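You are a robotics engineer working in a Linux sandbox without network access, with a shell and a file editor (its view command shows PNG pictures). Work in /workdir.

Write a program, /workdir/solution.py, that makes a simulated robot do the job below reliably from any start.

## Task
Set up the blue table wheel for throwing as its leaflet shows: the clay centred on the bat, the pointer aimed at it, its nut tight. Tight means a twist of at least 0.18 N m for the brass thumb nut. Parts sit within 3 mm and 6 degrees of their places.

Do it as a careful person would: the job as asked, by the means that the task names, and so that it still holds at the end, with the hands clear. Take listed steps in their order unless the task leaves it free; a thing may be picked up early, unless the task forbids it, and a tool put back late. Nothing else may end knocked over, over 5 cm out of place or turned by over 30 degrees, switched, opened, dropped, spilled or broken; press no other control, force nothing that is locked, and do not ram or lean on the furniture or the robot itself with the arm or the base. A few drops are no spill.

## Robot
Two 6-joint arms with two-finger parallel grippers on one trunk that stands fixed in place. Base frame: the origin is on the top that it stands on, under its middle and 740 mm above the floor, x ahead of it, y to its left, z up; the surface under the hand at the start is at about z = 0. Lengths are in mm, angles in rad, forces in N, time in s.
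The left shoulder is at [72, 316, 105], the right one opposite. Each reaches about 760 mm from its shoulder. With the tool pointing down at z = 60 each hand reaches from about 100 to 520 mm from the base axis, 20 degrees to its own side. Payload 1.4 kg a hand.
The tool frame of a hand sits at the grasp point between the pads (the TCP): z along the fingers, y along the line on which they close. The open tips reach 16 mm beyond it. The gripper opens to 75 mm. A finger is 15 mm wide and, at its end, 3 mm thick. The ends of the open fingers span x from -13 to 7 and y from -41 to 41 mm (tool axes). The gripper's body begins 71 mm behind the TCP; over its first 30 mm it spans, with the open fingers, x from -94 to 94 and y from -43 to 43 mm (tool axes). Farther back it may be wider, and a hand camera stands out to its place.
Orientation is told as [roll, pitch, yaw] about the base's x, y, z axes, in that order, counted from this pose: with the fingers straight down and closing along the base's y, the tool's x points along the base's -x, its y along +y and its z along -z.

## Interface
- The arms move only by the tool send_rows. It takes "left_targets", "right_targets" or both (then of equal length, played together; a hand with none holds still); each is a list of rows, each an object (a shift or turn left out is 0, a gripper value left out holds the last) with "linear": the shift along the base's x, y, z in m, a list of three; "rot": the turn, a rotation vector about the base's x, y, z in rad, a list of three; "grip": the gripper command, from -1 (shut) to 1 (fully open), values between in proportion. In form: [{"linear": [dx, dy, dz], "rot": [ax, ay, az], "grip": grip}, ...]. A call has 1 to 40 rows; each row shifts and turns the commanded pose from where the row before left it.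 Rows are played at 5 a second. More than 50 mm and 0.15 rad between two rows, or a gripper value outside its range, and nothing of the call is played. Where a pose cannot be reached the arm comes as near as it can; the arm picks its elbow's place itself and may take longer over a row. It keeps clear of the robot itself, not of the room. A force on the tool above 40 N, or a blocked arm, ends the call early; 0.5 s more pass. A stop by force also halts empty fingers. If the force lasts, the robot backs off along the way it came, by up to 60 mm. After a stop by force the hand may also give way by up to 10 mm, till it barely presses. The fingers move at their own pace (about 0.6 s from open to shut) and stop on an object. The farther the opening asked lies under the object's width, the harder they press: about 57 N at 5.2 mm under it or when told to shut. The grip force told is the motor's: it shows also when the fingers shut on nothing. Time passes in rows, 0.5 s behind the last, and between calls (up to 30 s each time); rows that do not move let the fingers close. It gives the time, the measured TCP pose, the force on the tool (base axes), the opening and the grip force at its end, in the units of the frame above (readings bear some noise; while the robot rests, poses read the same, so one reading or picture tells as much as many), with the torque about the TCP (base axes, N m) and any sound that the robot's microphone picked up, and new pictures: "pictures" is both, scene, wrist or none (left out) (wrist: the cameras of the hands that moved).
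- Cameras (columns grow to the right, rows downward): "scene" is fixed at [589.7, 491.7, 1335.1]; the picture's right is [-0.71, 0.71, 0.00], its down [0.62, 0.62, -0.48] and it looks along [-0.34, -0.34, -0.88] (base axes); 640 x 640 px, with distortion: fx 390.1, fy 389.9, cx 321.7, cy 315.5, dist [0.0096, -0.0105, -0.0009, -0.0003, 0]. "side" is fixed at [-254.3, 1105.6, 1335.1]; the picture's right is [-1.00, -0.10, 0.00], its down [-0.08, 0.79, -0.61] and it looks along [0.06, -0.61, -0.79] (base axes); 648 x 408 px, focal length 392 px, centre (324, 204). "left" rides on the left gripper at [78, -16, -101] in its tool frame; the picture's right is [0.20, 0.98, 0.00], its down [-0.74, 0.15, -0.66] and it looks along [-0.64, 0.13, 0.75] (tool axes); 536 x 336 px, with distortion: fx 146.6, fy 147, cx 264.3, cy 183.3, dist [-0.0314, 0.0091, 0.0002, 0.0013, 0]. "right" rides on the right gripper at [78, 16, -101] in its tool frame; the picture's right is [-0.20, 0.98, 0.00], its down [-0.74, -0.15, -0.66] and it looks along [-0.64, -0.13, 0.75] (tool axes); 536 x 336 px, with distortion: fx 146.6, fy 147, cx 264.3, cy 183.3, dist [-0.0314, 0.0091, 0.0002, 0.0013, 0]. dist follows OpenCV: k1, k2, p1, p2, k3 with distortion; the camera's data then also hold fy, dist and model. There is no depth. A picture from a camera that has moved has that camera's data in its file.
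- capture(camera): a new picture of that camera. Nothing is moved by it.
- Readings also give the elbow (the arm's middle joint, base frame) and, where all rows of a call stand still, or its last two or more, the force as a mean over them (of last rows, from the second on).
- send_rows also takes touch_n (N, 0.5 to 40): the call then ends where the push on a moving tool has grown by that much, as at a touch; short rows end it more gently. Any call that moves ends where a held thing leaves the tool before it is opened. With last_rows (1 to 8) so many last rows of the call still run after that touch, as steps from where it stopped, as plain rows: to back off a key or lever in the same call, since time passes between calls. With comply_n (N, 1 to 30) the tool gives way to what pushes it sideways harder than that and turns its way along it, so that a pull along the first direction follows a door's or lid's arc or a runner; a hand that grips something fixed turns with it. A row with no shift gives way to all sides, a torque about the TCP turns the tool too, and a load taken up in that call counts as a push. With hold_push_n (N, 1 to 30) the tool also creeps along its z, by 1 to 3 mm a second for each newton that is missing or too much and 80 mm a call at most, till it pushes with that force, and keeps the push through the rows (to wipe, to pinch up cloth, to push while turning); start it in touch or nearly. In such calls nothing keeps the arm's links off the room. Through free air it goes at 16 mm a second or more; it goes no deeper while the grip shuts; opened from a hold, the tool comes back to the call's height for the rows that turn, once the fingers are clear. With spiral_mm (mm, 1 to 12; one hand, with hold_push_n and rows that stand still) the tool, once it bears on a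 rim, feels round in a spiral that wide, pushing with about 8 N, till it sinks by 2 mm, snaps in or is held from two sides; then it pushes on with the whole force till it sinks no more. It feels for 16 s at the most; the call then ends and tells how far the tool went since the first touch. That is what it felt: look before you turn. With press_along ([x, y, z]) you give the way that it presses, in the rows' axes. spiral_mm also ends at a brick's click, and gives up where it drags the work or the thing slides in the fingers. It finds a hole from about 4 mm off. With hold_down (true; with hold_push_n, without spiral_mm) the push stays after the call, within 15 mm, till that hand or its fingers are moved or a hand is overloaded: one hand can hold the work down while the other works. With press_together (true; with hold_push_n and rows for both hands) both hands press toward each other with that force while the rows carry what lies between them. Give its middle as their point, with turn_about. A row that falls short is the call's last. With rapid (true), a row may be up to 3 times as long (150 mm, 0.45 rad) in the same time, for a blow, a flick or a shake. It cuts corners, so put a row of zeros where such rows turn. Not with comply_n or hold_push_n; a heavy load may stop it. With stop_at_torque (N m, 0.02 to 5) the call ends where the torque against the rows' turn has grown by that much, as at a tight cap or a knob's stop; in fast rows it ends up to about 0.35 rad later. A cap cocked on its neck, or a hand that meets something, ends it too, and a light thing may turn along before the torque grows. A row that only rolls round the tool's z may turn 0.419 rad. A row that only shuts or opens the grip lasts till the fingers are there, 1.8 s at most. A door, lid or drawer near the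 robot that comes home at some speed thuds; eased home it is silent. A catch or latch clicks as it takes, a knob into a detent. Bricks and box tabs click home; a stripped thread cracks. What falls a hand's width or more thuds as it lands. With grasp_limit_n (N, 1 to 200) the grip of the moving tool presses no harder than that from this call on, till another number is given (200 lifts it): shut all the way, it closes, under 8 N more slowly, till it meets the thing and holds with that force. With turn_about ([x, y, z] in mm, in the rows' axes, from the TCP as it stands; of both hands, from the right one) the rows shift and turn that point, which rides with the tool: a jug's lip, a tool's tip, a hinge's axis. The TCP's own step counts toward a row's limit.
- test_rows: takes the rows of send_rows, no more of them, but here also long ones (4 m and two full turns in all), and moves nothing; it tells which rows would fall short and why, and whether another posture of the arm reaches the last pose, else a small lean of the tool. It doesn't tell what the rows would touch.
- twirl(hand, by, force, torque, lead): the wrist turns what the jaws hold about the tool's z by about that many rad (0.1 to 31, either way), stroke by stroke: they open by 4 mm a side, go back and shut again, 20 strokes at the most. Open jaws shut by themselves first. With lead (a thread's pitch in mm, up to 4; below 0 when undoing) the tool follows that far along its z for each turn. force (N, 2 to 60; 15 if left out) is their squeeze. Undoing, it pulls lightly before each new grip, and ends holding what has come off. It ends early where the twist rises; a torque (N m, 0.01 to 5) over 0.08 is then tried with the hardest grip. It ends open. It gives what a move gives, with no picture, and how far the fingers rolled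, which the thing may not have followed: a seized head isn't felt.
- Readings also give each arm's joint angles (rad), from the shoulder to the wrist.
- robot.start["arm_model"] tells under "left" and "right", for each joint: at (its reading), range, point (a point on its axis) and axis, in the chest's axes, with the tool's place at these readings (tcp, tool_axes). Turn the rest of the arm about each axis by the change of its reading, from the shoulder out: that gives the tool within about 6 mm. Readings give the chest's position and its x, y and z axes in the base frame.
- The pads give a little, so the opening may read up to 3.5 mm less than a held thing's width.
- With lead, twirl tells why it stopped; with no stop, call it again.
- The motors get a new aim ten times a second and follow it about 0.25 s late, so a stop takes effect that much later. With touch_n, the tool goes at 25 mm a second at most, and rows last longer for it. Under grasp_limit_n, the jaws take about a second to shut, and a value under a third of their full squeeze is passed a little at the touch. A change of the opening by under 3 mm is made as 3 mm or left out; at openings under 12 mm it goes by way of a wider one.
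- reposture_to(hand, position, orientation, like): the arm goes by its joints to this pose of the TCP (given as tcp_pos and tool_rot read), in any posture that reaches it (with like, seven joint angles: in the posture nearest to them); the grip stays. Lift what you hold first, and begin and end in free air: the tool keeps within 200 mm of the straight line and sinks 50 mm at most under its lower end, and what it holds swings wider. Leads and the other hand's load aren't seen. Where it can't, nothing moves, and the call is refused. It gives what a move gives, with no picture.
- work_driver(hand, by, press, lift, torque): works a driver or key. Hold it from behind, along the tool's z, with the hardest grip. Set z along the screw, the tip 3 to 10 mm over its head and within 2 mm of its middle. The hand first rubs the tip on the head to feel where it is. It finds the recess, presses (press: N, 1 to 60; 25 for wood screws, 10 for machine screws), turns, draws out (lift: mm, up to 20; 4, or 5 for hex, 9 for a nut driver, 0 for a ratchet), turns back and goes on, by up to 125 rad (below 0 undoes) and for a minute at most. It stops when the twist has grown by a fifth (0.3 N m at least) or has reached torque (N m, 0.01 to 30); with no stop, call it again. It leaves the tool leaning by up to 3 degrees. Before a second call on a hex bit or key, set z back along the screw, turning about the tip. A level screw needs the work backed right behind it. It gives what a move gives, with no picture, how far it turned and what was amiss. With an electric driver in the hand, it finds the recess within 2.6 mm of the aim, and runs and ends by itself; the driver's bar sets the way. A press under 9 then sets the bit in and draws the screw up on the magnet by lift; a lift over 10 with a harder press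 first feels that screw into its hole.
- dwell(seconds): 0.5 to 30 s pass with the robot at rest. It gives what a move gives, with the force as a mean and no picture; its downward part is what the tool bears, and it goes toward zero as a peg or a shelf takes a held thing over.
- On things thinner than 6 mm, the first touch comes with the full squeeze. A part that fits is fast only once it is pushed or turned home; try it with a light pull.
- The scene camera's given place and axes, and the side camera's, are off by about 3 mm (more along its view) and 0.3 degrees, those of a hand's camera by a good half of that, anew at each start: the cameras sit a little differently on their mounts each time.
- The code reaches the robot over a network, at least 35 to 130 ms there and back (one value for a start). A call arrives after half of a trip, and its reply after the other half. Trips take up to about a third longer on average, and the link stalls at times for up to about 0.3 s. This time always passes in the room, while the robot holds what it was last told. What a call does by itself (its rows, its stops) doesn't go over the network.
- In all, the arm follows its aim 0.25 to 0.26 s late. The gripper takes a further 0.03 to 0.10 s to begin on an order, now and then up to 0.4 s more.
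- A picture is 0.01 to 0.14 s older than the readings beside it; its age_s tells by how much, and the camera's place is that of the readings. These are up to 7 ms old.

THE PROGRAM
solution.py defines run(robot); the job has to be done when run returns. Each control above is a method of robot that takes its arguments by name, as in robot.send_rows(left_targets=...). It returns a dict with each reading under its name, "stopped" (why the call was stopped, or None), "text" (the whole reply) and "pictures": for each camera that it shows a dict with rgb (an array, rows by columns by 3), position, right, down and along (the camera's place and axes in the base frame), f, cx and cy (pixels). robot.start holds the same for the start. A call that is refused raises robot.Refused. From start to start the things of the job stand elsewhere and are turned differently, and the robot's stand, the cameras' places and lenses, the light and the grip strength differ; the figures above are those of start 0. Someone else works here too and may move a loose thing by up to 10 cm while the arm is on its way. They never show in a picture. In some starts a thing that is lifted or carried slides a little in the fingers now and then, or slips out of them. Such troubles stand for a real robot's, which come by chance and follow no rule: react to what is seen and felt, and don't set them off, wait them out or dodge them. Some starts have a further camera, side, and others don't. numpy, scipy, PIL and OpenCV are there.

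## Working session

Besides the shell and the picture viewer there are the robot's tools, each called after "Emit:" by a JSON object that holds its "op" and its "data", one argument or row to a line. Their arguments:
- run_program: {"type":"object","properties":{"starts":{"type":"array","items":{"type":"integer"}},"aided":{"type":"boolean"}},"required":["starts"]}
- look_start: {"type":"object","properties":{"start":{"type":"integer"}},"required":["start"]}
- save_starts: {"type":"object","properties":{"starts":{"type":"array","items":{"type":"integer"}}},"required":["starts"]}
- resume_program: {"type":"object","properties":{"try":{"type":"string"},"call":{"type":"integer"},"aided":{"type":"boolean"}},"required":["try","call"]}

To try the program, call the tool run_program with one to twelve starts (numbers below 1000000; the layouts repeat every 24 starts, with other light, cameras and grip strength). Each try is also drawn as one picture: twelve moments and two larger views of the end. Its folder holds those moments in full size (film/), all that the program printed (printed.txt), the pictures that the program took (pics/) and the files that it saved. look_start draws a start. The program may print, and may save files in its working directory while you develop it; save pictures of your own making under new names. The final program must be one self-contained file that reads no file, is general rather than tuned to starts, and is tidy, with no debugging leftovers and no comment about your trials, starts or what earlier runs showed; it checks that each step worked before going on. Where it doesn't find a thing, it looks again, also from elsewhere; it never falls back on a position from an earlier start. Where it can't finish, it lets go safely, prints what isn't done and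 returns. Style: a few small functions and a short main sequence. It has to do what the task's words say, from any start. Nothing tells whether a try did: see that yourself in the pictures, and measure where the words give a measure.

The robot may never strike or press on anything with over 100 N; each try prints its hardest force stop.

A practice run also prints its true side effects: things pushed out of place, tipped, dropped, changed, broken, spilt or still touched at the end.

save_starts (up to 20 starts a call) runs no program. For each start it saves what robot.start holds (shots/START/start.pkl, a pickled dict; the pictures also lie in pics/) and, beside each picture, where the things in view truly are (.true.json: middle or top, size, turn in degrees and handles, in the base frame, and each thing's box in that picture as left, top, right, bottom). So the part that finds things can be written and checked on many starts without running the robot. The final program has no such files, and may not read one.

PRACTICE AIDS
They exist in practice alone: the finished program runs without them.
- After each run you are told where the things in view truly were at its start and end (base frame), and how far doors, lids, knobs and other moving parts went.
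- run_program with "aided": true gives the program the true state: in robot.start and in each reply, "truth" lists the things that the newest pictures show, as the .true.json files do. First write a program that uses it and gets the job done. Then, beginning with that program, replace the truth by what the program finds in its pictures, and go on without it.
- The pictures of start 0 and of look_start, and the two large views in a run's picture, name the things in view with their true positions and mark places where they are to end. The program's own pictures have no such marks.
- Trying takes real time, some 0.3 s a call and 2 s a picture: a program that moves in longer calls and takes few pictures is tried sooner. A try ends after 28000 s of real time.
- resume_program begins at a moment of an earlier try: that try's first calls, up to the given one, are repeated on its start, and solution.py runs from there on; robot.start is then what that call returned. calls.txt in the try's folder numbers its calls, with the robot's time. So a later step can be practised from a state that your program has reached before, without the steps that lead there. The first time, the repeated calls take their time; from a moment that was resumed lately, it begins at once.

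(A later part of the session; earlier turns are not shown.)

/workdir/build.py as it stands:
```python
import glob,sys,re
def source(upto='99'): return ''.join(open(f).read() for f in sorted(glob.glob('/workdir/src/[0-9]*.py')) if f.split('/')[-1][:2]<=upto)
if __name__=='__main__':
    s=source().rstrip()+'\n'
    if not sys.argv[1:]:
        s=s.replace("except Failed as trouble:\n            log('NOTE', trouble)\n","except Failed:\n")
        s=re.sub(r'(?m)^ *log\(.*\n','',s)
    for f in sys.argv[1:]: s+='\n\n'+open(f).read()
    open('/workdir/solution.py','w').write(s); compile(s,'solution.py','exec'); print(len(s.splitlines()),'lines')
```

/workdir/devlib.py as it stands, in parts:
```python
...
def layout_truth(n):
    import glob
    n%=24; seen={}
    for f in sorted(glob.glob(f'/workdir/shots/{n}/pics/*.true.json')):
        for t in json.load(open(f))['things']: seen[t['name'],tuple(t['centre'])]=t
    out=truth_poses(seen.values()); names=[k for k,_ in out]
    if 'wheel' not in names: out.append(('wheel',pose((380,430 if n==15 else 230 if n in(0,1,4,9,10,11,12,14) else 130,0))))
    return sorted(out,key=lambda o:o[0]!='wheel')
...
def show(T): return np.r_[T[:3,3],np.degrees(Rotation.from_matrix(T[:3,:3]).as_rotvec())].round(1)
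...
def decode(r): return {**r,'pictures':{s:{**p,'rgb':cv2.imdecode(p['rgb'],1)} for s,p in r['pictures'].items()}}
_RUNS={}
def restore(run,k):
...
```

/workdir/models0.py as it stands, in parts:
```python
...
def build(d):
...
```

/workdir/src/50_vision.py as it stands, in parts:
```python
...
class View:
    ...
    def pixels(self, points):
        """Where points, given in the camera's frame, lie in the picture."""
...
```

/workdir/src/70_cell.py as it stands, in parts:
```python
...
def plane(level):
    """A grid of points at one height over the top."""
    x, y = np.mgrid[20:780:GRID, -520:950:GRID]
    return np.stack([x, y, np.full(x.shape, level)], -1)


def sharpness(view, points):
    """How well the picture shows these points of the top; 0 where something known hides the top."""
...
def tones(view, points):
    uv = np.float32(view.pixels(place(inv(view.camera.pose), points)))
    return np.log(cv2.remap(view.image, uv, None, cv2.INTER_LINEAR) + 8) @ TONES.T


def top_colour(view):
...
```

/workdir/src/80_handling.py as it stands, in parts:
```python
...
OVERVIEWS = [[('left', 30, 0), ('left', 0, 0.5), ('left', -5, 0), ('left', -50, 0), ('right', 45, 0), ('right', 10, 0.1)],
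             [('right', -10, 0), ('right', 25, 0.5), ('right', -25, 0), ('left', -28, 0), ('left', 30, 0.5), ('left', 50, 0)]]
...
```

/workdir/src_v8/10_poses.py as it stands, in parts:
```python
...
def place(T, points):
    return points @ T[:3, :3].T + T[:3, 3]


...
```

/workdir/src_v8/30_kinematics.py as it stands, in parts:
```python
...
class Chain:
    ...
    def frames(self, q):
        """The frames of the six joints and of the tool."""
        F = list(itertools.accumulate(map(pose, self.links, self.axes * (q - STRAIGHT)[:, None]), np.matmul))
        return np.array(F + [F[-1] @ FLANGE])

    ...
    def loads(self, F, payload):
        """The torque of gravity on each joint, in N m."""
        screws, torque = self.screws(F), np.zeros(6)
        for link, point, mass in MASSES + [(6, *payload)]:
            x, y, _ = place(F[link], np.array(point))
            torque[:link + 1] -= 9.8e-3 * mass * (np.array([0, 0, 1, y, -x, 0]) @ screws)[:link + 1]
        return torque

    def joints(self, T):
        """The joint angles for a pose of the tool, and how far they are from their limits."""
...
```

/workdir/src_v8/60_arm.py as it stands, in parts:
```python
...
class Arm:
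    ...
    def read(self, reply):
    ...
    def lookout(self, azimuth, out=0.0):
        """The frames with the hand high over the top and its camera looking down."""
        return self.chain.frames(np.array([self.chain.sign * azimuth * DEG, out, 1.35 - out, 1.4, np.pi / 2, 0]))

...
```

```bash
cd /workdir && cat src/60_arm.py; cat src/20_shapes.py | sed -n 95,162p
```

```text
# ------------------------------------------------------------------- the arms

PLAY = np.array([0.003, 0.0016, 0.0016, 0.003, 0.003, 0.0035])
# Joint offsets, sag for each N m, play, and the shift and turn of the arm's foot and of its tool.
MODEL_MEAN = np.r_[[0] * 6, [0, 0.0008, 0.0012, 0.004, 0.013, -0.015], [0] * 6, [2, 0, -1.5, 0, -0.015, 0], [0] * 6]
MODEL_SIGMA = np.r_[[0.008, 0.01, 0.012, 0.045, 0.035, 0.04], [0.001, 0.0008, 0.0012, 0.005, 0.007, 0.015], PLAY,
                    [2, 2, 3, 0.005, 0.008, 0.003], [2, 2, 2, 0.006, 0.006, 0.012]]
NO_LOAD = (0, 0, 0), 0.0


def rows_along(poses, grip):
    rows = [offset(A, B) for A, B in zip(poses, poses[1:])]
    return [dict(linear=list(v[:3] / 1000), rot=list(v[3:]), **({} if grip is None else {'grip': grip})) for v in rows]


def grip_for(opening):
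    return None if opening is None else float(np.clip(opening / 37.5 - 1, -1, 1))


def least_gap(points, solids):
    return min([points[:, 2].min()] + [solid.gap(place(to_solid, points)).min() for to_solid, _, solid in solids])


def room(balls, solids, spare=0.0):
    """The least gap from the balls to the table and the solids, as a share of the gap that they need."""
    points, size, need = balls[:, :3], balls[:, 3], 0.5 + balls[:, 3] / 3 + spare
    least = ((points[:, 2] - size) / need).min()
    for entry in solids:
        if isinstance(entry, np.ndarray):
            gap = (cdist(points, entry[:, :3]) - entry[:, 3]).min(1)
            least = min(least, ((gap - size) / need).min())
            continue
        to_solid, middle, solid = entry
        near = norm(points - middle, axis=1) < solid.radius + size + need
        if near.any():
            least = min(least, ((solid.gap(place(to_solid, points[near])) - size[near]) / need[near]).min())
    return min(least, 1.0)


class Arm:
    """An arm and its hand. Its pose is where the tool truly is, its reading what the motors tell."""

    def __init__(self, cell, side):
        self.cell, self.side, self.belief = cell, side, cell.belief
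        self.chain = Chain(1 if side == 'right' else -1)
        self.index = self.belief.add(MODEL_SIGMA)
        self.plays = itertools.cycle([self.belief.add(PLAY) for _ in range(5)] + [self.index[12:18]])
        self.hold, self.payload, self.q, self.balked = None, NO_LOAD, np.zeros(6), []
        self.fingers = {s: Body(self.belief, np.eye(4), parent=self, shape=FINGERS[s], name='finger') for s in FINGERS}
        self.palm = Body(self.belief, np.eye(4), parent=self, shape=PALM, name='palm')
        self.read(cell.robot.start)
        self.assume_errors()
        picture = cell.robot.start['pictures'][side]
        camera = pose(picture['position'])
        camera[:3, :3] = Rotation.from_matrix(np.transpose([picture[k] for k in ('right', 'down', 'along')])).as_matrix()
        self.camera = Body(self.belief, inv(self.reading) @ camera, [1.7] * 3 + [0.003] * 3, self)
        self.gain, self.parked = gain_for(picture), self.bulk(self.lookout(-25 * self.chain.sign))

    def assume_errors(self):
        """The joints' offsets turn the tool by some degrees, but shift it only a little where it starts."""
        screws, A = self.chain.screws(self.frames), np.eye(30)
        A[18:21, :6] = np.cross(self.reading[:3, 3], screws[3:].T).T - screws[:3]
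        self.belief.mean[self.index] = MODEL_MEAN
        self.belief.cov[np.ix_(self.index, self.index)] = A * MODEL_SIGMA ** 2 @ A.T

    def read(self, reply):
        self.reading = pose(reply[self.side + '_tcp_pos'], Rotation.from_euler('xyz', reply[self.side + '_tool_rot']).as_rotvec()) @ DOWN
        self.opening, self.force = reply[self.side + '_grip_width'], np.array(reply[self.side + '_contact_force'])
        self.twist = reply[self.side + '_wrist_torque'][2]
        q, _ = self.chain.joints(self.reading)
        self.belief.fade(self.index[12:18], np.exp(-np.abs(q - self.q) / 0.15), PLAY)
        self.q, self.frames = q, self.chain.frames(q)
        self.loads = self.chain.loads(self.frames, self.payload)
        for side, finger in self.fingers.items():
            finger.T = pose(side * self.opening / 2 * Y)

    def true_pose(self, q, loads):
        offsets, sag, play, foot, tip = self.belief.mean[self.index].reshape(5, 6)
        return step(foot) @ self.chain.frames(q + offsets + sag * loads + play)[6] @ step(tip)

    @property
    def pose(self):
        return self.true_pose(self.q, self.loads)

    def jacobian(self):
        J, screws = np.zeros((6, len(self.belief.mean))), self.chain.screws(self.frames)
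        J[:, self.index] = np.hstack([screws, screws * self.loads, screws, np.eye(6), adjoint(self.pose)])
        return J

    def aim(self, T):
        """The reading at which the tool truly is at T."""
        A = T
        for _ in range(3):
            q, _ = self.chain.joints(A)
            frames = self.chain.frames(q)
            A = frames[6] @ inv(self.true_pose(q, self.chain.loads(frames, self.payload))) @ T
        return A

    def balls(self, frames=None, T=None, opening=None):
        """Balls that fill the arm and its hand, as they are or with the tool at T."""
        frames, T = (self.frames, self.pose) if frames is None else (frames, T)
        hand = place_balls(T, hand_balls(round(self.opening if opening is None else opening), self.chain.sign))
        return np.vstack([hand] + [place_balls(frames[k], balls) for k, balls in ARM_BALLS.items()])

    def lookout(self, azimuth, out=0.0):
        """The frames with the hand high over the top and its camera looking down."""
        return self.chain.frames(np.array([self.chain.sign * azimuth * DEG, out, 1.35 - out, 1.4, np.pi / 2, 0]))

    def bulk(self, frames):
        """Balls that the other arm keeps out of when this one stands so."""
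        upper_arm = place_balls(frames[1], np.array([(0, 0, z, 40 if z > 0 else 62) for z in range(-80, 300, 68)]))
        return np.vstack([self.balls(frames, frames[6], 75)[-17:], upper_arm]) + [0, 0, 0, 65]

    @property
    def other(self):
        return next(arm for arm in self.cell.arms if arm is not self)

    @property
    def held(self):
        return [thing for thing in self.cell.things if thing.parent is self]

    def posture(self, T):
        """The joint angles for a true pose, and how far they and their readings are from the limits."""
        q, margin = self.chain.joints(T)
        return q, min(margin + 0.02, self.chain.joints(self.aim(T))[1]) if -0.02 < margin < 0.25 else margin

    def ease(self, T, opening, solids):
        """How well the arm can stand with its tool at T: 1 is in comfort, below 0 not at all."""
        q, margin = self.posture(T)
        if margin < 0.03:
            return margin - 0.03
        balls = self.balls(self.chain.frames(q), T, opening)
        from_foot = norm(place(T, self.camera.T[:3, 3])[:2] - self.chain.links[0, :2])
        ease = min((margin - 0.03) / 0.15, max(0.1, from_foot / 50 - 1.7), room(balls, solids + [self.other.parked]))
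        return ease * 0.3 ** sum(apart(T, other) < 20 for other in self.balked)

    def travel(self, T, opening=None):
        """Goes to the true pose T in an arc by the joints, clear of everything."""
        for _ in range(3):
            stopped = self.send([self.chain.frames(q)[6] for q in self.route(T, opening)[1:]], opening)['stopped']
            if norm(offset(self.pose, T)[:3]) < 18:
                return
            if stopped:
                break
        self.balked.append(T)
        raise Failed(f'the {self.side} arm was held up on its way ({stopped or "out of reach"})')

    def route(self, T, opening):
        """The lowest arc that has room."""
        solids, best = self.cell.solids(self.held) + [self.other.bulk(self.other.frames)], (-np.inf, None)
        for knots in self.detours(self.aim(T)):
            path = self.arc(knots)
            best = max(best, (self.clearance(path, opening, solids), path), key=lambda b: b[0])
            if best[0] > 0.85:
                break
        if best[0] < -0.1:
            self.balked.append(T)
            raise Failed(f'no clear way for the {self.side} arm')
        log('   route', round(best[0], 2), max(self.chain.frames(q)[6][2, 3] for q in best[1]).round())
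        return best[1]

    def detours(self, reading):
        """Fours of postures that span ever higher ways to a reading: first over both ends, then with the arm drawn in."""
        chance, (goal, _) = np.random.default_rng(0), self.chain.joints(reading)
        for rise in np.linspace(0, 300, 50):
            over = [self.chain.joints(lifted(T, rise * chance.uniform(0.3, 1)))[0] for T in (self.reading, reading)]
            yield np.array([self.q, *over, goal])
        for rise in np.linspace(0.2, 1.6, 100):
            high = np.r_[chance.uniform([-0.7, 0.7, 1.0], [0.3, 1.3, 1.4]), np.pi / 2]
            knots = self.q + np.outer([0, *chance.uniform([0, 0.7], [0.3, 1]), 1], goal - self.q)
            knots[1:3, 1:5] += rise * chance.uniform(0.3, 1, (2, 1)) * (high - knots[1:3, 1:5])
            yield knots

    def arc(self, knots):
        """Postures along the curve that four postures span, a row apart, slow at both ends."""
        def curve(n):
            t = np.linspace(0, 1, n + 1)[:, None]
            t = t - 0.7 * np.sin(2 * np.pi * t) / (2 * np.pi)
            blend = np.hstack([(1 - t) ** 3, 3 * t * (1 - t) ** 2, 3 * t * t * (1 - t), t ** 3])
            return (blend @ knots).clip(np.minimum(LOWER + 0.13, ends.min(0)), np.maximum(UPPER - 0.13, ends.max(0)))
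        ends = knots[::3].clip(LOWER + 0.02, UPPER - 0.02)
        poses = [self.chain.frames(q)[6] for q in curve(12)]
        steps = np.array([offset(A, B) for A, B in zip(poses, poses[1:])])
        return curve(int(12 * max(norm(steps[:, :3], axis=1).max() / 40, norm(steps[:, 3:], axis=1).max() / 0.125)) + 2)

    def clearance(self, path, opening, solids):
        """The room for the arm and its load along a path; it needs more, the farther it is from the ends."""
        frames = [self.chain.frames(q) for q in path]
        load = [np.c_[place(part.local, part.shape.points), np.zeros(len(part.shape.points))] for part in self.held]
        balls, spare = [], []
        for row, (q, F) in enumerate(zip(path[1:], frames[1:])):
            T = self.true_pose(q, self.chain.loads(F, self.payload))
            away = min(apart(F[6], end[6]) for end in (frames[0], frames[-1]))
            balls.append(np.vstack([self.balls(F, T, opening if row > 1 else None)] + [place_balls(T, b) for b in load]))
            spare.append(np.full(len(balls[-1]), min(0.35 * away, 20)))
        return room(np.vstack(balls), solids, np.concatenate(spare))

    def call(self, control, **options):
        reply = getattr(self.cell.robot, control)(**options)
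        for arm in self.cell.arms:
            arm.read(reply)
        return reply

    def send(self, readings, opening=None, **options):
        """Goes through these readings, a row to each; gives the last reply."""
        rows = rows_along([self.reading, *readings], grip_for(opening))
        for k in range(0, len(rows), 40):
            reply = self.call('send_rows', **{self.side + '_targets': rows[k:k + 40]}, **options)
            if self.held and (self.opening < self.hold.grasp.width / 2 or 'left the tool' in (reply['stopped'] or '')):
                raise Lost(self.held[0], 'slipped out of the fingers')
            if reply['stopped']:
                break
        return reply

    def move(self, T, opening=None, pace=25, **options):
        """Goes straight to the true pose T, by pace mm a row."""
        v = offset(self.reading, self.chain.within_range(self.aim(self.chain.within_range(T))))
        n = int(max(norm(v[:3]) / pace, norm(v[3:]) / 0.12)) + 1
        return self.send([shifted(self.reading, v * (k + 1) / n) for k in range(n)], opening, **options)

    def reach(self, T, within=0.7, **options):
        """Moves to T and takes up what the soft joints leave undone, unless something is in the way."""
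        for share in (1, 0.7, 0.6, 0.6, 0.5):
            way = norm(offset(self.pose, T)[:3])
            stopped = self.move(between(self.pose, T, share), **options)['stopped']
            left = offset(self.pose, T)
            if stopped or norm(left[:3]) > max(7, 0.7 * way) or norm(left * [1, 1, 0.6, 40, 40, 40]) < within:
                break

    def swing(self, centre, angle, sink=0.0, **options):
        """Turns the hand about the upright through a point."""
        start, shares = self.pose, np.linspace(0, 1, int(abs(angle) / 0.1) + 2)[1:]
        poses = [pose(centre - sink * min(4 * s, 1) * Z, angle * s * Z) @ pose(-centre) @ start for s in shares]
        return self.send([self.aim(T) for T in poses], **options)

    def grip(self, opening, **options):
        return self.send([self.reading], opening, **options)

    def frozen(self):
        """The camera, the palm and the fingers, tied to the present posture."""
        still, bodies = copy.copy(self), [copy.copy(body) for body in (self.camera, self.palm, *self.fingers.values())]
        for body in bodies:
            body.parent = still
        return bodies

    def view(self, picture=None):
        picture = picture or self.grip(None, pictures='wrist')['pictures'][self.side]
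        (camera, *hand), others = self.frozen(), self.other.balls()
        return View(picture, self.gain, camera, hand + self.other.frozen()[2:], self.cell.things, others[others[:, 3] > 8])

    def snapshot(self, *wanted):
        """Looks, and gives the view for later use; it keeps the joints' present play to itself."""
        view = self.view()
        self.look(*wanted, view=view)
        self.index = np.r_[self.index[:12], next(self.plays), self.index[18:]]
        self.belief.fade(self.index[12:18], 0, PLAY)
        return view

    def look(self, *wanted, view=None):
        """Takes a picture and learns from all that it shows; gives how well each thing fits."""
        view = view or self.view()
        if self.opening > 60 and not self.held:
            for finger in view.hand[1:3]:
                view.observe(finger)
        eye = self.camera.pose[:3, 3]
        near = [b for b in self.cell.things if b not in wanted and norm(b.pose[:3, 3] - eye) < 450 + b.shape.radius]
        fits = {body: view.observe(body, body in wanted) for body in [*wanted, *near]}
        for part in self.held:
            if part.name == 'post' and fits[part] > THERE and (fall := view.run_out(part)) > 3:
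                log('NOTE ran out', fall)
                part.T = part.T @ pose(-fall * Z)
                part.loosen([0, 0, fall / 2, 0, 0, 0], part.pose)
                part.loosen(*part.slack)
                fits[part] = view.observe(part)
        return fits


    def hides(self, eye, points):
        hidden = crosses(eye, points, self.middle, self.radius + 3)
        if hidden.any():
            hidden[hidden] = np.any([solid.hides(eye, points[hidden], self.grow) for solid in self.solids], 0)
        return hidden


DECK = 66.3
SOCKET = pose((101.9, -101.9, 0), np.pi / 4 * Z)


def wheel_shape():
    corner = [8 * np.array([np.cos(a) * np.cos(e), np.sin(a) * np.cos(e), np.sin(e)])
              for a, e in itertools.product(np.linspace(0, np.pi / 2, 4), repeat=2)]
    body = np.array([(i * (117 + x), j * (117 + y), h) for i in (1, -1) for j in (1, -1)
                     for x, y, z in corner for h in (DECK - 8 + z, 8 - z)])
    pegs = [Solid(lathe([(4, DECK), (4, 80), (2.5, 82)], i * 55.2, j * 75.6))
            for i in (1, -1) for j in (1, -1)]
    return Shape(Solid(body), *pegs,
                 Solid(lathe([(20, DECK), (20, 81.3), (19, 82.3)], sides=32)), Solid(rod(14, 82.3, 94.3)),
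                 Solid(np.vstack([block(6, 10.5, 94.3, 110.5), block(5, 10.5, 94.3, 112)])),
                 Solid(place(SOCKET, block(11.8, 11.8, DECK, 96.3)), place(SOCKET, block(6.5, 6.5, DECK, 96.3))))


def pan_shape():
    return Shape(Solid(half_lathe([(114.6, 0), (122, 40)], 48),
                       lathe([(111.3, 3.6), (118.1, 40)], sides=96), rod(24.4, 0, 5)),
                 Solid(half_lathe([(28.3, 3.6), (28.3, 19.6)], 16), rod(24.4, 3.6, 19.6, sides=32)),
                 *[Solid(rod(8.7, 3.6, 18, i * 75.7, 55.4), rod(4.75, 3.6, 18, i * 75.7, 55.4)) for i in (1, -1)])


def disc(r, z0, z1, finger_hole, finger_x, pin_hole, *holes):
    return Solid(rod(r, z0, z1, sides=96), *holes,
                 *[rod(finger_hole, z0, z1, x=i * finger_x, sides=32) for i in (1, -1)],
                 *[rod(pin_hole, z0, z1, y=i * 58.1, sides=16) for i in (1, -1)])


def finger_shape(side):
    """One finger, its pad in the plane y = 0, with the two edges that stand out in pictures."""
    flip = np.array([1, side, 1])
    levels = [np.array([(x0, 0, z), (7.1, 0, z), (7.1, thick, z), (x0 + slant, thick, z)]) * flip
              for z, x0, thick, slant in ((16, -3.5, 2.6, 0), (-12, -28, 7.4, 8), (-50, -62, 25, 30), (-75, -88, 30, 0))]
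    lines = [[(7.0, 3.0, 13), (7.1, 7.4, -12), (7.3, 18.2, -38)],
             [(-7.1, -0.2, 12), (-29.3, 1.0, -12), (-54.3, 2.8, -40)]]
    edges = [row for line in np.array(lines) * flip for a, b in zip(line, line[1:])
             for row in edge_points(a, b, np.zeros(6))]
    return Shape(*[Solid(np.vstack(pair)) for pair in zip(levels, levels[1:])], edges=np.array(edges), grow=1.2)


SHAPES = {
    'wheel': wheel_shape(),
    'pan': pan_shape(),
    'head': Shape(disc(75, 11.4, 20, 14, 36, 3.5, block(6.5, 11, 11.4, 20)), Solid(rod(20, 0, 11.4))),
    'bat': Shape(disc(78, 0, 9, 13.2, 50.2, 6.85)),
    'rack': Shape(Solid(block(70, 22, 0, 30)), Solid(block(6, 6, 30, 114, x=45))),
    'bare rack': Shape(Solid(block(70, 22, 0, 30), block(6.5, 6.5, 4, 30, x=45), *[rod(3.5, 10, 30, x, sides=12) for x in (-50, -5)])),
    'pin': Shape(Solid(lathe([(6, 0), (6, 8.5), (4.5, 10)])), Solid(rod(3, -12, 0, sides=16))),
    'ball': Shape(Solid(lathe([(21, 0), (21.8, 0.45), (24.3, 4.1), (25.5, 8.2), (26, 13)] +
                              [(26 * np.cos(e), 20.4 + 23.8 * np.sin(e)) for e in np.linspace(0, 1.45, 10)], sides=32))),
    'post': Shape(Solid(block(6, 6, 1.7, 110.3)), Solid(block(4, 4, 110.3, 122.5)), Solid(rod(2.8, 122.5, 136, sides=16))),
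    'pointer': Shape(Solid(block(11, 11, 0, 14.8), block(4.5, 4.5, 0, 14.8)), Solid(block(32.3, 6, 0.5, 9.4, x=43.3)),
                     Solid(np.vstack([block(0, 6, 2, 8, x=75.6), block(0, 0.5, 5, 6, x=100)]))),
    'nut': Shape(Solid(rod(13.2, 4, 14.2, sides=32), rod(3.1, 4, 14.2, sides=16)), Solid(rod(7, 0, 4))),
}
FINGERS = {side: finger_shape(side) for side in (1, -1)}
PALM = Shape(Solid(block(50, 75, -200, -62, x=-43)), edges=np.zeros((0, 12)))
```

```bash
cd /workdir && cat mem.py; ls runs/056_start235/pics | grep png | tr '\n' ' '; python - <<'E'
import cv2,numpy as np
ims=[cv2.imread(f'/workdir/runs/056_start235/pics/{n}.png') for n in ('017_right','020_right','023_right','026_right','029_right','000_right')]
ims=[(255*(i/255)**.7).astype(np.uint8) for i in ims]
cv2.imwrite('/workdir/v/z.png',np.vstack([np.hstack(ims[:2]),np.hstack(ims[2:4]),np.hstack(ims[4:])]))
E
```

```text
import sys,pickle,resource,time,glob,cv2,numpy as np
def peak():
    except Exception as e: pass
    return p
N=int(sys.argv[2])
REC=pickle.load(open(glob.glob(f'runs/{sys.argv[1]}*')[0]+'/rec.pkl','rb'))[0][:N]
import gc,ctypes; gc.collect(); ctypes.CDLL('libc.so.6').malloc_trim(0)
print('base',rss(),peak())
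def decode(r): return {**r,'pictures':{s:{**p,'rgb':cv2.imdecode(p['rgb'],1)} for s,p in r['pictures'].items()}}
class Done(BaseException): pass
class R:
    start=decode(REC[0][2]); k=0; top=0; worst=0
    class Refused(Exception): pass
    def send_rows(s,**o):
        s.k+=1
        if s.k>=len(REC): raise Done
        p=peak()
        if p>s.top+5 or s.k%100==0: print(s.k,'rss',rss(),'peak',p,f'{time.process_time():.0f}s'); s.top=max(p,s.top)
        want=REC[s.k][1]
        for key in o:
            if 'targets' in key:
                if key not in want or len(want[key])!=len(o[key]): print('diverged',s.k); raise Done
                s.worst=max(s.worst,np.abs(sum(np.array(a['linear'])-b['linear'] for a,b in zip(o[key],want[key]))).max()*1000)
        return decode(REC[s.k][2])
import solution
print('import',rss(),peak())
r=R()
try: solution.run(r)
except Done: pass
print('end',r.k,r.top,'worst',r.worst)
000_left.png 000_right.png 000_scene.png 000_side.png 005_left.png 007_left.png 010_left.png 013_left.png 017_right.png 020_right.png 023_right.png 026_right.png 029_right.png 032_left.png 035_left.png 037_left.png 
```

View /workdir/v/z.png

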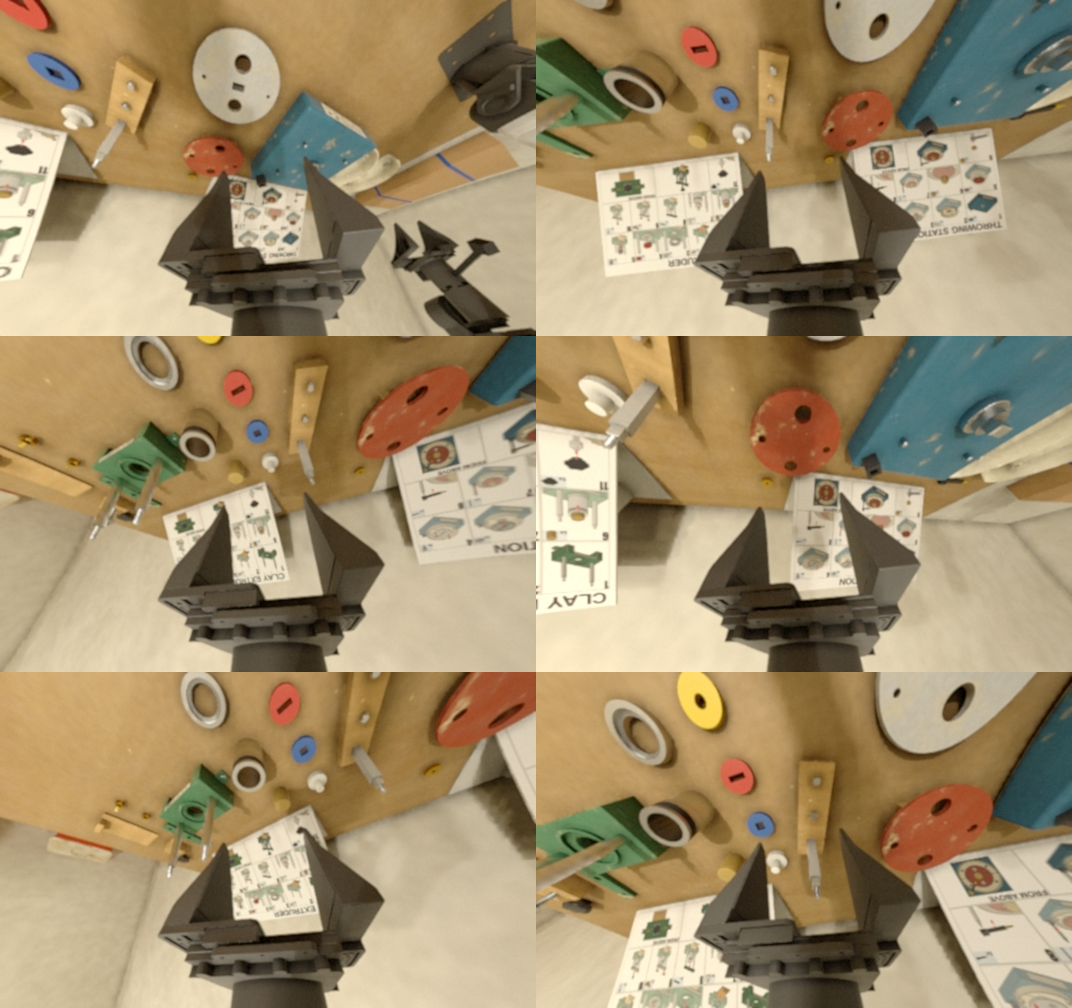

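```bash
cd /workdir && cat > cv.py <<'E'
import build; exec(build.source('90')); exec(open('devlib.py').read())
def log(*a): pass
for n in range(24):
    print(n,' '.join(f"{k[:4]}({T[0,3]:.0f},{T[1,3]:.0f})" for k,T in layout_truth(n) if k in('ball','nut','pointer','rack','head','bat')))
E
python cv.py; cat runs/056_start235/printed.txt | head -20; grep -E "^[0-9]+ t" runs/056_start235/log.txt | cut -c1-110 | head -30
```

```text
0 head(253,-2) bat(487,1) ball(177,-139) poin(553,444) nut(407,-208) rack(403,-146)
1 head(315,-14) bat(491,-3) ball(221,-149) poin(539,390) nut(630,-73)
2 head(251,-102) bat(496,-98) ball(274,-276) poin(493,306) nut(552,-217) rack(413,-249)
3 head(285,-93) bat(498,-102) ball(193,-249) poin(545,280) nut(587,-234) rack(401,-231)
4 head(236,-6) bat(489,-3) ball(165,-147) poin(555,378) nut(645,-67)
5 head(282,-92) bat(495,-101) ball(145,-181) poin(568,350) nut(646,-128) rack(388,-237)
6 head(280,-113) bat(490,-113) ball(235,-239) poin(533,379) nut(629,-205) rack(400,-263)
7 head(246,-104) bat(492,-110) ball(253,-280) poin(544,371) nut(557,-244) rack(402,-272)
8 head(293,-98) bat(495,-104) ball(205,-241) poin(551,302) nut(537,-260) rack(419,-272)
9 head(290,-19) bat(488,1) ball(186,-160) poin(526,403) nut(630,-73) rack(400,-154)
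10 head(261,6) bat(486,9) ball(232,-165) poin(504,393) nut(526,-176) rack(405,-159)
11 head(317,-14) bat(494,3) ball(274,-164) poin(492,393) nut(575,-156) rack(403,-153)
12 head(274,-15) bat(492,1) ball(219,-159) poin(555,377) nut(660,-112)
13 head(263,-112) bat(498,-102) ball(250,-258) poin(549,222) nut(636,-198) rack(392,-260)
14 head(271,-5) bat(498,-2) ball(209,-157) poin(549,474) nut(629,-79) rack(406,-168)
15 head(298,190) bat(482,199) ball(269,36) poin(543,632) nut(425,-6)
16 head(317,-95) bat(494,-111) ball(196,-193) poin(553,202) nut(635,-212) rack(405,-284)
17 head(314,-98) bat(498,-102) ball(296,-267) poin(556,282) nut(535,-214) rack(424,-255)
18 head(313,-101) bat(498,-102) ball(152,-203) poin(542,240) nut(650,-221) rack(412,-273)
19 head(303,-110) bat(498,-102) ball(174,-243) poin(549,366) nut(635,-146) rack(416,-280)
20 head(307,-99) bat(498,-102) ball(248,-247) poin(544,237) nut(517,-264) rack(410,-262)
21 head(299,-113) bat(498,-102) ball(246,-285) poin(544,316) nut(553,-280) rack(409,-266)
22 head(219,-108) bat(492,-116) ball(239,-264) poin(528,312) nut(563,-265) rack(397,-256)
23 head(320,-93) bat(498,-102) ball(132,-174) poin(555,351) nut(498,-221) rack(387,-268)
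Stopped: not found: ball. Not done: all of it.
1 t2.4 l n9  at [405.6 297.3 229.5] want [ 11.2  -0.1 100.6] lag [-1.9  0.2 -0.5] F [ 1.6 -0.2  1. ] M [0.02, 
2 t4.8 r n9  at [ 407.1 -298.2  229.5] want [11.2  0.1 98.6] lag [-1.2 -0.1 -0.5] F [ 1.6  0.  -0.4] M [0.02, 
3 t8.0 l n13  at [319.8 448.7 242.6] want [-88.5 151.5  13.5] lag [2.6 0.3 0.3] F [1.4 0.2 0.6] M [0.01, 0.0, 
5 t12.6 l n16  at [480.9 299.2 211.4] want [ 163.2 -149.2  -33.3] lag [-2.6 -0.8  1.4] F [-1.8  0.1 -1.5] M [-
7 t15.9 l n10  at [357.4 274.8 240.9] want [-124.5  -25.2   31. ] lag [ 1.6  0.7 -1.4] F [1.  0.5 1.4] M [0.03
9 t20.7 l n17  at [249.9  71.8 241.9] want [-106.8 -202.9    3. ] lag [-1.  -0.7 -0.4] F [-0.8  1.  -1.4] M [0
11 t27.5 l n27  at [329.4 425.1 242.5] want [ 79.5 354.8  -0.8] lag [ 0.2 -0.4  0.2] F [-0.2 -0.2 -0.5] M [0.0
12 t31.5 r n17  at [270.8 -90.  242.4] want [-137.4  208.8   14.1] lag [0.9 0.1 0.1] F [1.6 0.1 1.1] M [0.02, 
14 t35.5 r n13  at [ 378.8 -243.5  242.1] want [ 107.8 -154.4   -2.8] lag [0.4 0.3 1.2] F [-1.9  1.3 -2. ] M [
16 t54.0 r n9  at [ 351.6 -352.   241.6] want [ -27.2 -110.6    5.5] lag [-0.9 -0.5 -0.9] F [ 1.3 -0.1  0.2] M
18 t59.1 r n18  at [ 445.  -121.4  210.8] want [ 94.3 241.4 -31.7] lag [ 1.2 -0.4  1. ] F [-2.2 -1.1 -2.2] M [
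20 t65.5 r n24  at [ 329.3 -425.1  241.5] want [-118.9 -319.6   31.9] lag [ 0.2  0.4 -0.9] F [ 1.9 -0.9  1.2] 
22 t71.0 l n20  at [323.  161.8 243.5] want [  -9.2 -265.6   -1.8] lag [0.8 1.2 1.2] F [-1.6  0.9 -1.4] M [-0.
24 t77.8 l n26  at [426.  510.4 208.5] want [103.2 348.7 -34.3] lag [-0.8 -1.4 -1.4] F [1.8 0.5 1.1] M [0.03, 
26 t81.9 l n13  at [252.4 528.8 243.3] want [-174.    17.1   34.7] lag [1.5 1.3 0.9] F [1.8 1.2 1.3] M [0.01, 
28 t83.9 l n1  at [252.3 529.3 243.5] want [0. 0. 0.] lag [0. 0. 0.] F [1.8 0.6 1.1] M [0.01, -0.01, 0.0] w 74
29 t86.5 l n10  at [326.8 424.5 242. ] want [  76.3 -103.6   -2. ] lag [-2.3 -1.  -0.3] F [-0.7  0.1 -0.1] M [
30 t87.2 r n1  at [ 330.6 -424.7  242.2] want [0. 0. 0.] lag [0. 0. 0.] F [1.  0.1 2.1] M [0.0, -0.02, 0.01] w
```

View /workdir/runs/056_start235/film.png

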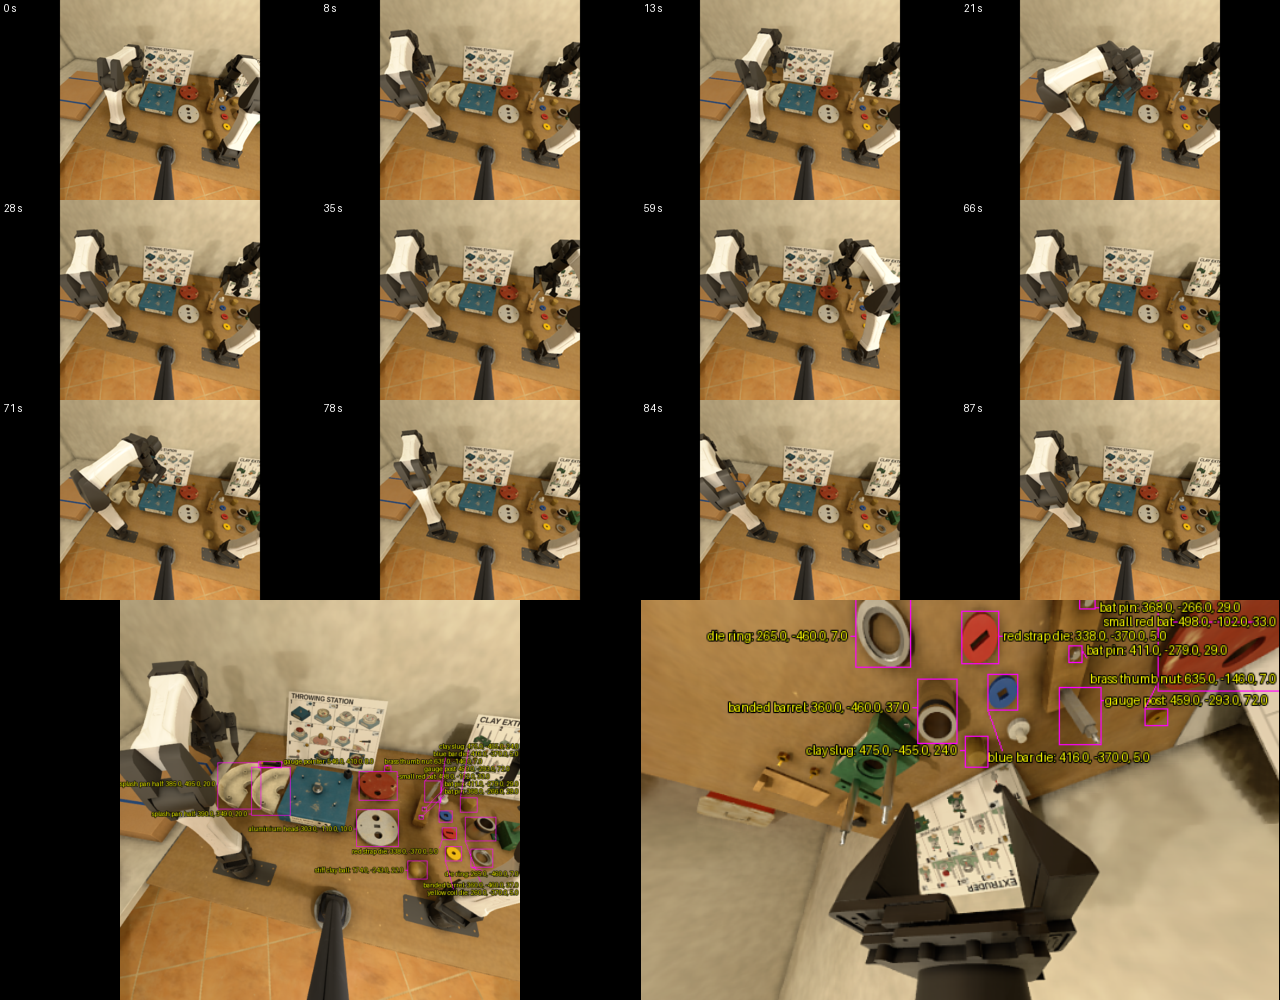

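```bash
cd /workdir && cat src/30_kinematics.py | head -70; cat > cv.py <<'E'
import build,sys; exec(build.source('90')); exec(open('devlib.py').read())
def log(*a): pass
cell,arm,view,w=restore('056_start235',4)
pic=decode(_RUNS['056_start235'][0][0][2])['pictures']
def fake(side,F):
    a=cell.arms[side=='right']; o=a.other
    for b,G in ((a,F),(o,o.lookout(-25*o.chain.sign))):
        b.reading=G[6]; b.q=b.chain.joints(G[6])[0]; b.frames=b.chain.frames(b.q); b.loads=b.chain.loads(b.frames,b.payload)
    return a.view(pic[side])
def cover(places):
    P=plane(20)[::2,::2]; return [sharpness(fake(s,cell.arms[s=='right'].lookout(*r)),P) for s,*r in places]
def pic_of(S):
    im=cv2.applyColorMap(np.uint8(255*np.clip(np.sqrt(S/2),0,1)),cv2.COLORMAP_JET); im=cv2.resize(im,None,fx=3,fy=3,interpolation=0)
    for x in range(100,800,100):
        for y in range(-500,1000,100): cv2.circle(im,((y+520)//2,(x-20)//2),1 if y else 3,(255,255,255),-1)
    return im[::-1,::-1]
if __name__=='__main__':
    cv2.imwrite('v/z.png',np.vstack([pic_of(np.max(cover(p),0)) for p in OVERVIEWS]))
    a=cell.arms[1]
    for out in (0.5,0,-.2,-.4,-.6): F=a.lookout(0,out); print(out,show(F[6]),(F[6]@a.camera.local)[:3,2:].T.round(2),[f[:3,3].round() for f in F[2:5]])
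E
python cv.py
```

```text
# ----------------------------------------------------------------- kinematics

LOWER = np.array([-2.583, -1.536, 0.035, -1.536, 0.035, -2.059])
UPPER = np.array([3.019, 2.059, 3.054, 1.536, 3.107, 2.059])
STRAIGHT = np.array([0, 0, np.pi / 2, 0, np.pi / 2, 0])
FLANGE = pose((166.3, 0, -44), np.pi / 2 * Y)
MASSES = [(1, (0, 0, 132), 1.4), (2, (120, 0, 55), 1.0), (3, (50, 0, 40), 0.45),
          (4, (10, 0, 0), 0.4), (6, (-35, 0, -90), 0.7)]


class Chain:
    """The joints of one arm; sign is 1 for the right arm and -1 for the left."""

    def __init__(self, sign):
        self.sign = sign
        self.links = np.array([(60, -300 * sign, 105), (20, 0, 0), (0, 0, 264), (245, 0, 60), (74, 0, 0), (0, 0, 0)])
        self.axes = np.array([sign * Z, Y, Y, Y, -sign * Z, sign * X])

    def frames(self, q):
        """The frames of the six joints and of the tool."""
        F = list(itertools.accumulate(map(pose, self.links, self.axes * (q - STRAIGHT)[:, None]), np.matmul))
        return np.array(F + [F[-1] @ FLANGE])

    def screws(self, F):
        """The motion that each joint gives, one to a column."""
        axes = (F[:6, :3, :3] @ self.axes[:, :, None])[:, :, 0]
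        return np.c_[np.cross(F[:6, :3, 3], axes), axes].T

    def loads(self, F, payload):
        """The torque of gravity on each joint, in N m."""
        screws, torque = self.screws(F), np.zeros(6)
        for link, point, mass in MASSES + [(6, *payload)]:
            x, y, _ = place(F[link], np.array(point))
            torque[:link + 1] -= 9.8e-3 * mass * (np.array([0, 0, 1, y, -x, 0]) @ screws)[:link + 1]
        return torque

    def joints(self, T):
        """The joint angles for a pose of the tool, and how far they are from their limits."""
        x, y, z = T[:3, 3] - 44 * T[:3, 0] - 166.3 * T[:3, 2] - self.links[0]
        heading = np.arctan2(y, x)
        M = spin(-heading) @ T
        yaw, pitch = np.arcsin(np.clip(M[1, 2], -1, 1)), np.arctan2(-M[2, 2], M[0, 2])
        M = spin(-yaw) @ spin(-pitch, Y) @ M
        out, up = np.hypot(x, y) - 20 - 74 * np.cos(pitch), z + 74 * np.sin(pitch)
        forearm, reach = np.hypot(245, 60), np.hypot(out, up)
        bend = np.arccos(np.clip((reach ** 2 - 264 ** 2 - forearm ** 2) / (2 * 264 * forearm), -1, 1))
        shoulder = np.arctan2(out, up) - np.arctan2(forearm * np.sin(bend), 264 + forearm * np.cos(bend))
        elbow = bend + np.arctan2(60, 245)
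        q = np.array([self.sign * heading, shoulder, elbow, pitch + np.pi / 2 - shoulder - elbow,
                      np.pi / 2 - self.sign * yaw, self.sign * np.arctan2(M[2, 1], M[1, 1])])
        return q, min((q - LOWER).min(), (UPPER - q).min(), (264 + forearm - reach) / 100)

    def within_range(self, T):
        """The pose at T's place that is turned just so far that no joint comes to its stop."""
        for _ in range(3):
            near = self.frames(self.joints(T)[0].clip(LOWER + 0.005, UPPER - 0.005))[6]
            T = pose(T[:3, 3] - near[:3, 3]) @ near
        return T


@functools.lru_cache
def hand_balls(opening, sign):
    """Balls (x, y, z, r) in the tool frame that fill the fingers, the palm and the camera."""
    balls = []
    for side in (1, -1):
        for z, x0, x1, thick in ((14.5, -2, 5.5, 3), (8, -9, 5, 4), (0, -16, 4.5, 5.3), (-12, -25, 3.5, 7.4),
                                 (-25, -34, 1, 13), (-38, -44, -2, 18), (-52, -68, -7, 28)):
            count = 2 + int((x1 - x0) / max(thick, 6))
            balls += [(x, side * (opening + thick) / 2, z, thick / 2) for x in np.linspace(x0, x1, count)]
        balls += [(x, side * y, -74, 15) for x in (-10, -44, -78) for y in (12, max(36, opening / 2 + 14))]
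0.5 [ 483.5 -300.   210.     0.   157.6    0. ] [[   0.88   -0.13   -0.45]
 [ 372.07 -283.94  273.48]] [array([ 207., -300.,  337.]), array([ 432., -300.,  449.]), array([ 461., -300.,  380.])]
0 [ 357.  -300.   242.3    0.   157.6    0. ] [[   0.88   -0.13   -0.45]
 [ 245.5  -283.94  305.8 ]] [array([  80., -300.,  369.]), array([ 306., -300.,  481.]), array([ 334., -300.,  413.])]
-0.2 [ 304.5 -300.   237.     0.   157.6    0. ] [[   0.88   -0.13   -0.45]
 [ 193.05 -283.94  300.54]] [array([  28., -300.,  364.]), array([ 253., -300.,  476.]), array([ 282., -300.,  408.])]
-0.4 [ 254.1 -300.   221.5    0.   157.6    0. ] [[   0.88   -0.13   -0.45]
 [ 142.69 -283.94  284.96]] [array([ -23., -300.,  348.]), array([ 203., -300.,  460.]), array([ 231., -300.,  392.])]
-0.6 [ 207.9 -300.   196.2    0.   157.6    0. ] [[   0.88   -0.13   -0.45]
 [  96.43 -283.94  259.69]] [array([ -69., -300.,  323.]), array([ 157., -300.,  435.]), array([ 185., -300.,  367.])]
```

View /workdir/v/z.png

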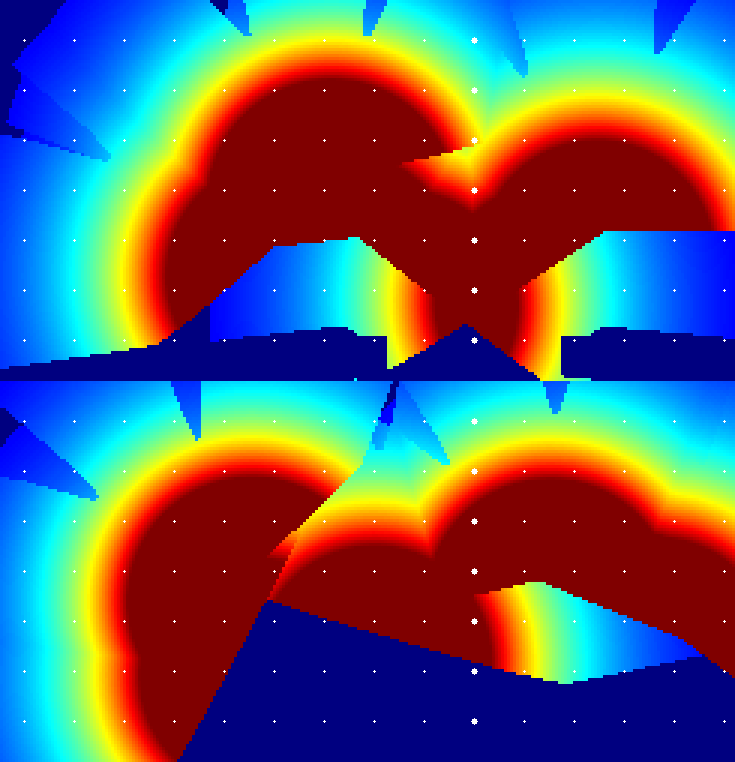

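```bash
cd /workdir && cat > cv2_.py <<'E'
from cv import *
A=[[('left', 30, 0), ('left', 0, 0.5), ('left', -5, -0.2), ('left', -50, 0), ('right', 45, 0), ('right', 25, -0.55), ('right', 10, 0.1)],
   [('right', -10, -0.3), ('right', 25, 0.5), ('right', 72, 0.1), ('left', -72, 0.3), ('left', -28, 0), ('left', 0, -0.55), ('left', 30, 0.5), ('left', 50, 0)]]
cv2.imwrite('v/z.png',np.vstack([pic_of(np.max(cover(p),0)) for p in A]))
a=cell.arms[1]
for out in (-.55,): F=a.lookout(25,out); print(out,show(F[6]),(F[6]@a.camera.local)[:3,2:].T.round(2),[f[:3,3].round() for f in F[0:5]])
E
python cv2_.py; sed -n 70,90p src/30_kinematics.py
```

```text
-0.55 [ 204.1 -232.8  203.4  -34.2  154.2    6.8] [[   0.85    0.25   -0.45]
 [  96.27 -265.36  266.87]] [array([  60., -300.,  105.]), array([  78., -292.,  105.]), array([ -47., -350.,  330.]), array([ 158., -254.,  442.]), array([ 183., -242.,  374.])]
        balls += [(x, side * y, -74, 15) for x in (-10, -44, -78) for y in (12, max(36, opening / 2 + 14))]
    balls += [(x, sign * x / 5, -109, 6) for x in (0, 20, 40, 60)] + [(85.5, sign * 17.6, -109, 16)]
    return np.array(balls + [(-44, 0, -105, 33), (-44, 0, -140, 33), (-44, 0, -175, 36)])


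ARM_BALLS = {2: np.array([(x, 0, 60, 36) for x in range(0, 250, 50)]),
             3: np.array([(0, 0, 0, 42), (37, 0, 40, 38), (74, 0, 55, 40)])}


def place_balls(T, balls):
    return np.c_[place(T, balls[:, :3]), balls[:, 3]]
```

View /workdir/v/z.png

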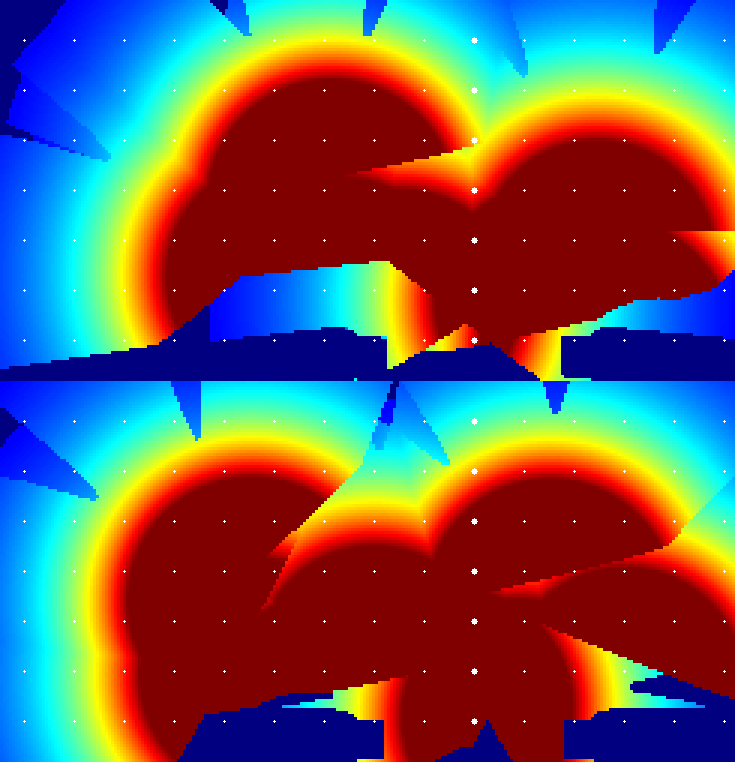

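```bash
cd /workdir && for d in runs/05[2-6]_*; do echo -n "${d#runs/*start}:$(grep -m1 'cand ball' $d/log.txt 2>/dev/null | sed -E 's/ +/ /g; s/.*\[ ?([0-9]+)\. ?(-?[0-9]+)\..*\] / \1,\2 /') | "; done; echo; cat > cv3.py <<'E'
from cv import *
for k in (10,):
    c,a,v,w=restore('056_start235',k); P=np.array([[(174+i,-243+j,22.) for i in range(-15,16,5)] for j in range(-15,16,5)])
    print(sharpness(v,P).mean()); t=(tones(v,P)-top_colour(v)).reshape(-1,3); print(top_colour(v),np.percentile(t,[10,50,90],axis=0))
    uv=v.pixels(place(inv(v.camera.pose),P[3,3])); print(uv)
    im=cv2.resize((255*(v.image[:,:,::-1]/255)**.7).astype(np.uint8),None,fx=2,fy=2); cv2.circle(im,tuple(np.int32(uv*2).tolist()),30,(0,255,0)); cv2.imwrite('v/z.png',im)
E
python cv3.py
```

```text
204: 218,-163 0.74 0.85 1 | 205: 248,-268 0.68 0.69 1 | 206: 206,-166 0.65 0.69 1 | 207: 269,35 0.81 0.7 2 | 208: 194,-199 0.7 0.9 1 | 209: 296,-271 0.56 0.76 3 | 210: 152,-205 0.7 0.86 1 | 211: 170,-241 0.7 0.79 1 | 212: 245,-256 0.67 0.75 1 | 213: 245,-286 0.69 0.76 1 | 214: 239,-280 0.64 0.69 1 | 215: 134,-178 0.67 0.85 1 | 204: | 205: 248,-268 0.69 0.67 1 | 216: | 217: | 218: 275,-286 0.57 0.82 1 | 219: 191,-259 0.65 0.78 1 | 220: 161,-151 0.69 0.77 1 | 221: 143,-184 0.74 0.76 1 | 222: 233,-244 0.75 0.78 1 | 225: 185,-163 0.69 0.86 1 | 226: | 227: 272,-160 0.68 0.93 2 | 204: 218,-163 0.71 0.84 1 | 216: 176,-151 0.73 0.77 1 | 217: 215,-151 0.79 0.67 1 | 223: 251,-295 0.57 0.8 1 | 224: 203,-250 0.72 0.79 1 | 226: 230,-166 0.73 0.81 2 | 228: 218,-163 0.69 0.77 1 | 229: 248,-265 0.7 0.67 1 | 230: 206,-163 0.66 0.79 1 | 231: 266,35 0.82 0.73 2 | 216: | 232: 194,-196 0.7 0.81 1 | 233: 296,-271 0.51 0.65 3 | 234: 152,-205 0.71 0.87 1 | 235: | 236: 245,-259 0.7 0.66 1 | 237: 245,-289 0.71 0.77 1 | 238: 239,-274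 0.74 0.76 1 | 239: 131,-178 0.7 0.83 1 | 240: 173,-148 0.73 0.82 1 | 241: 218,-154 0.81 0.84 1 | 242: 272,-283 0.6 0.62 1 | 243: 191,-256 0.43 0.76 1 | 
0.4016984742232222
[4.11 0.11 2.31] [[-0.11 -0.14  0.05]
 [ 0.14 -0.12  0.21]
 [ 0.38 -0.06  0.28]]
[156.83 120.99]
```

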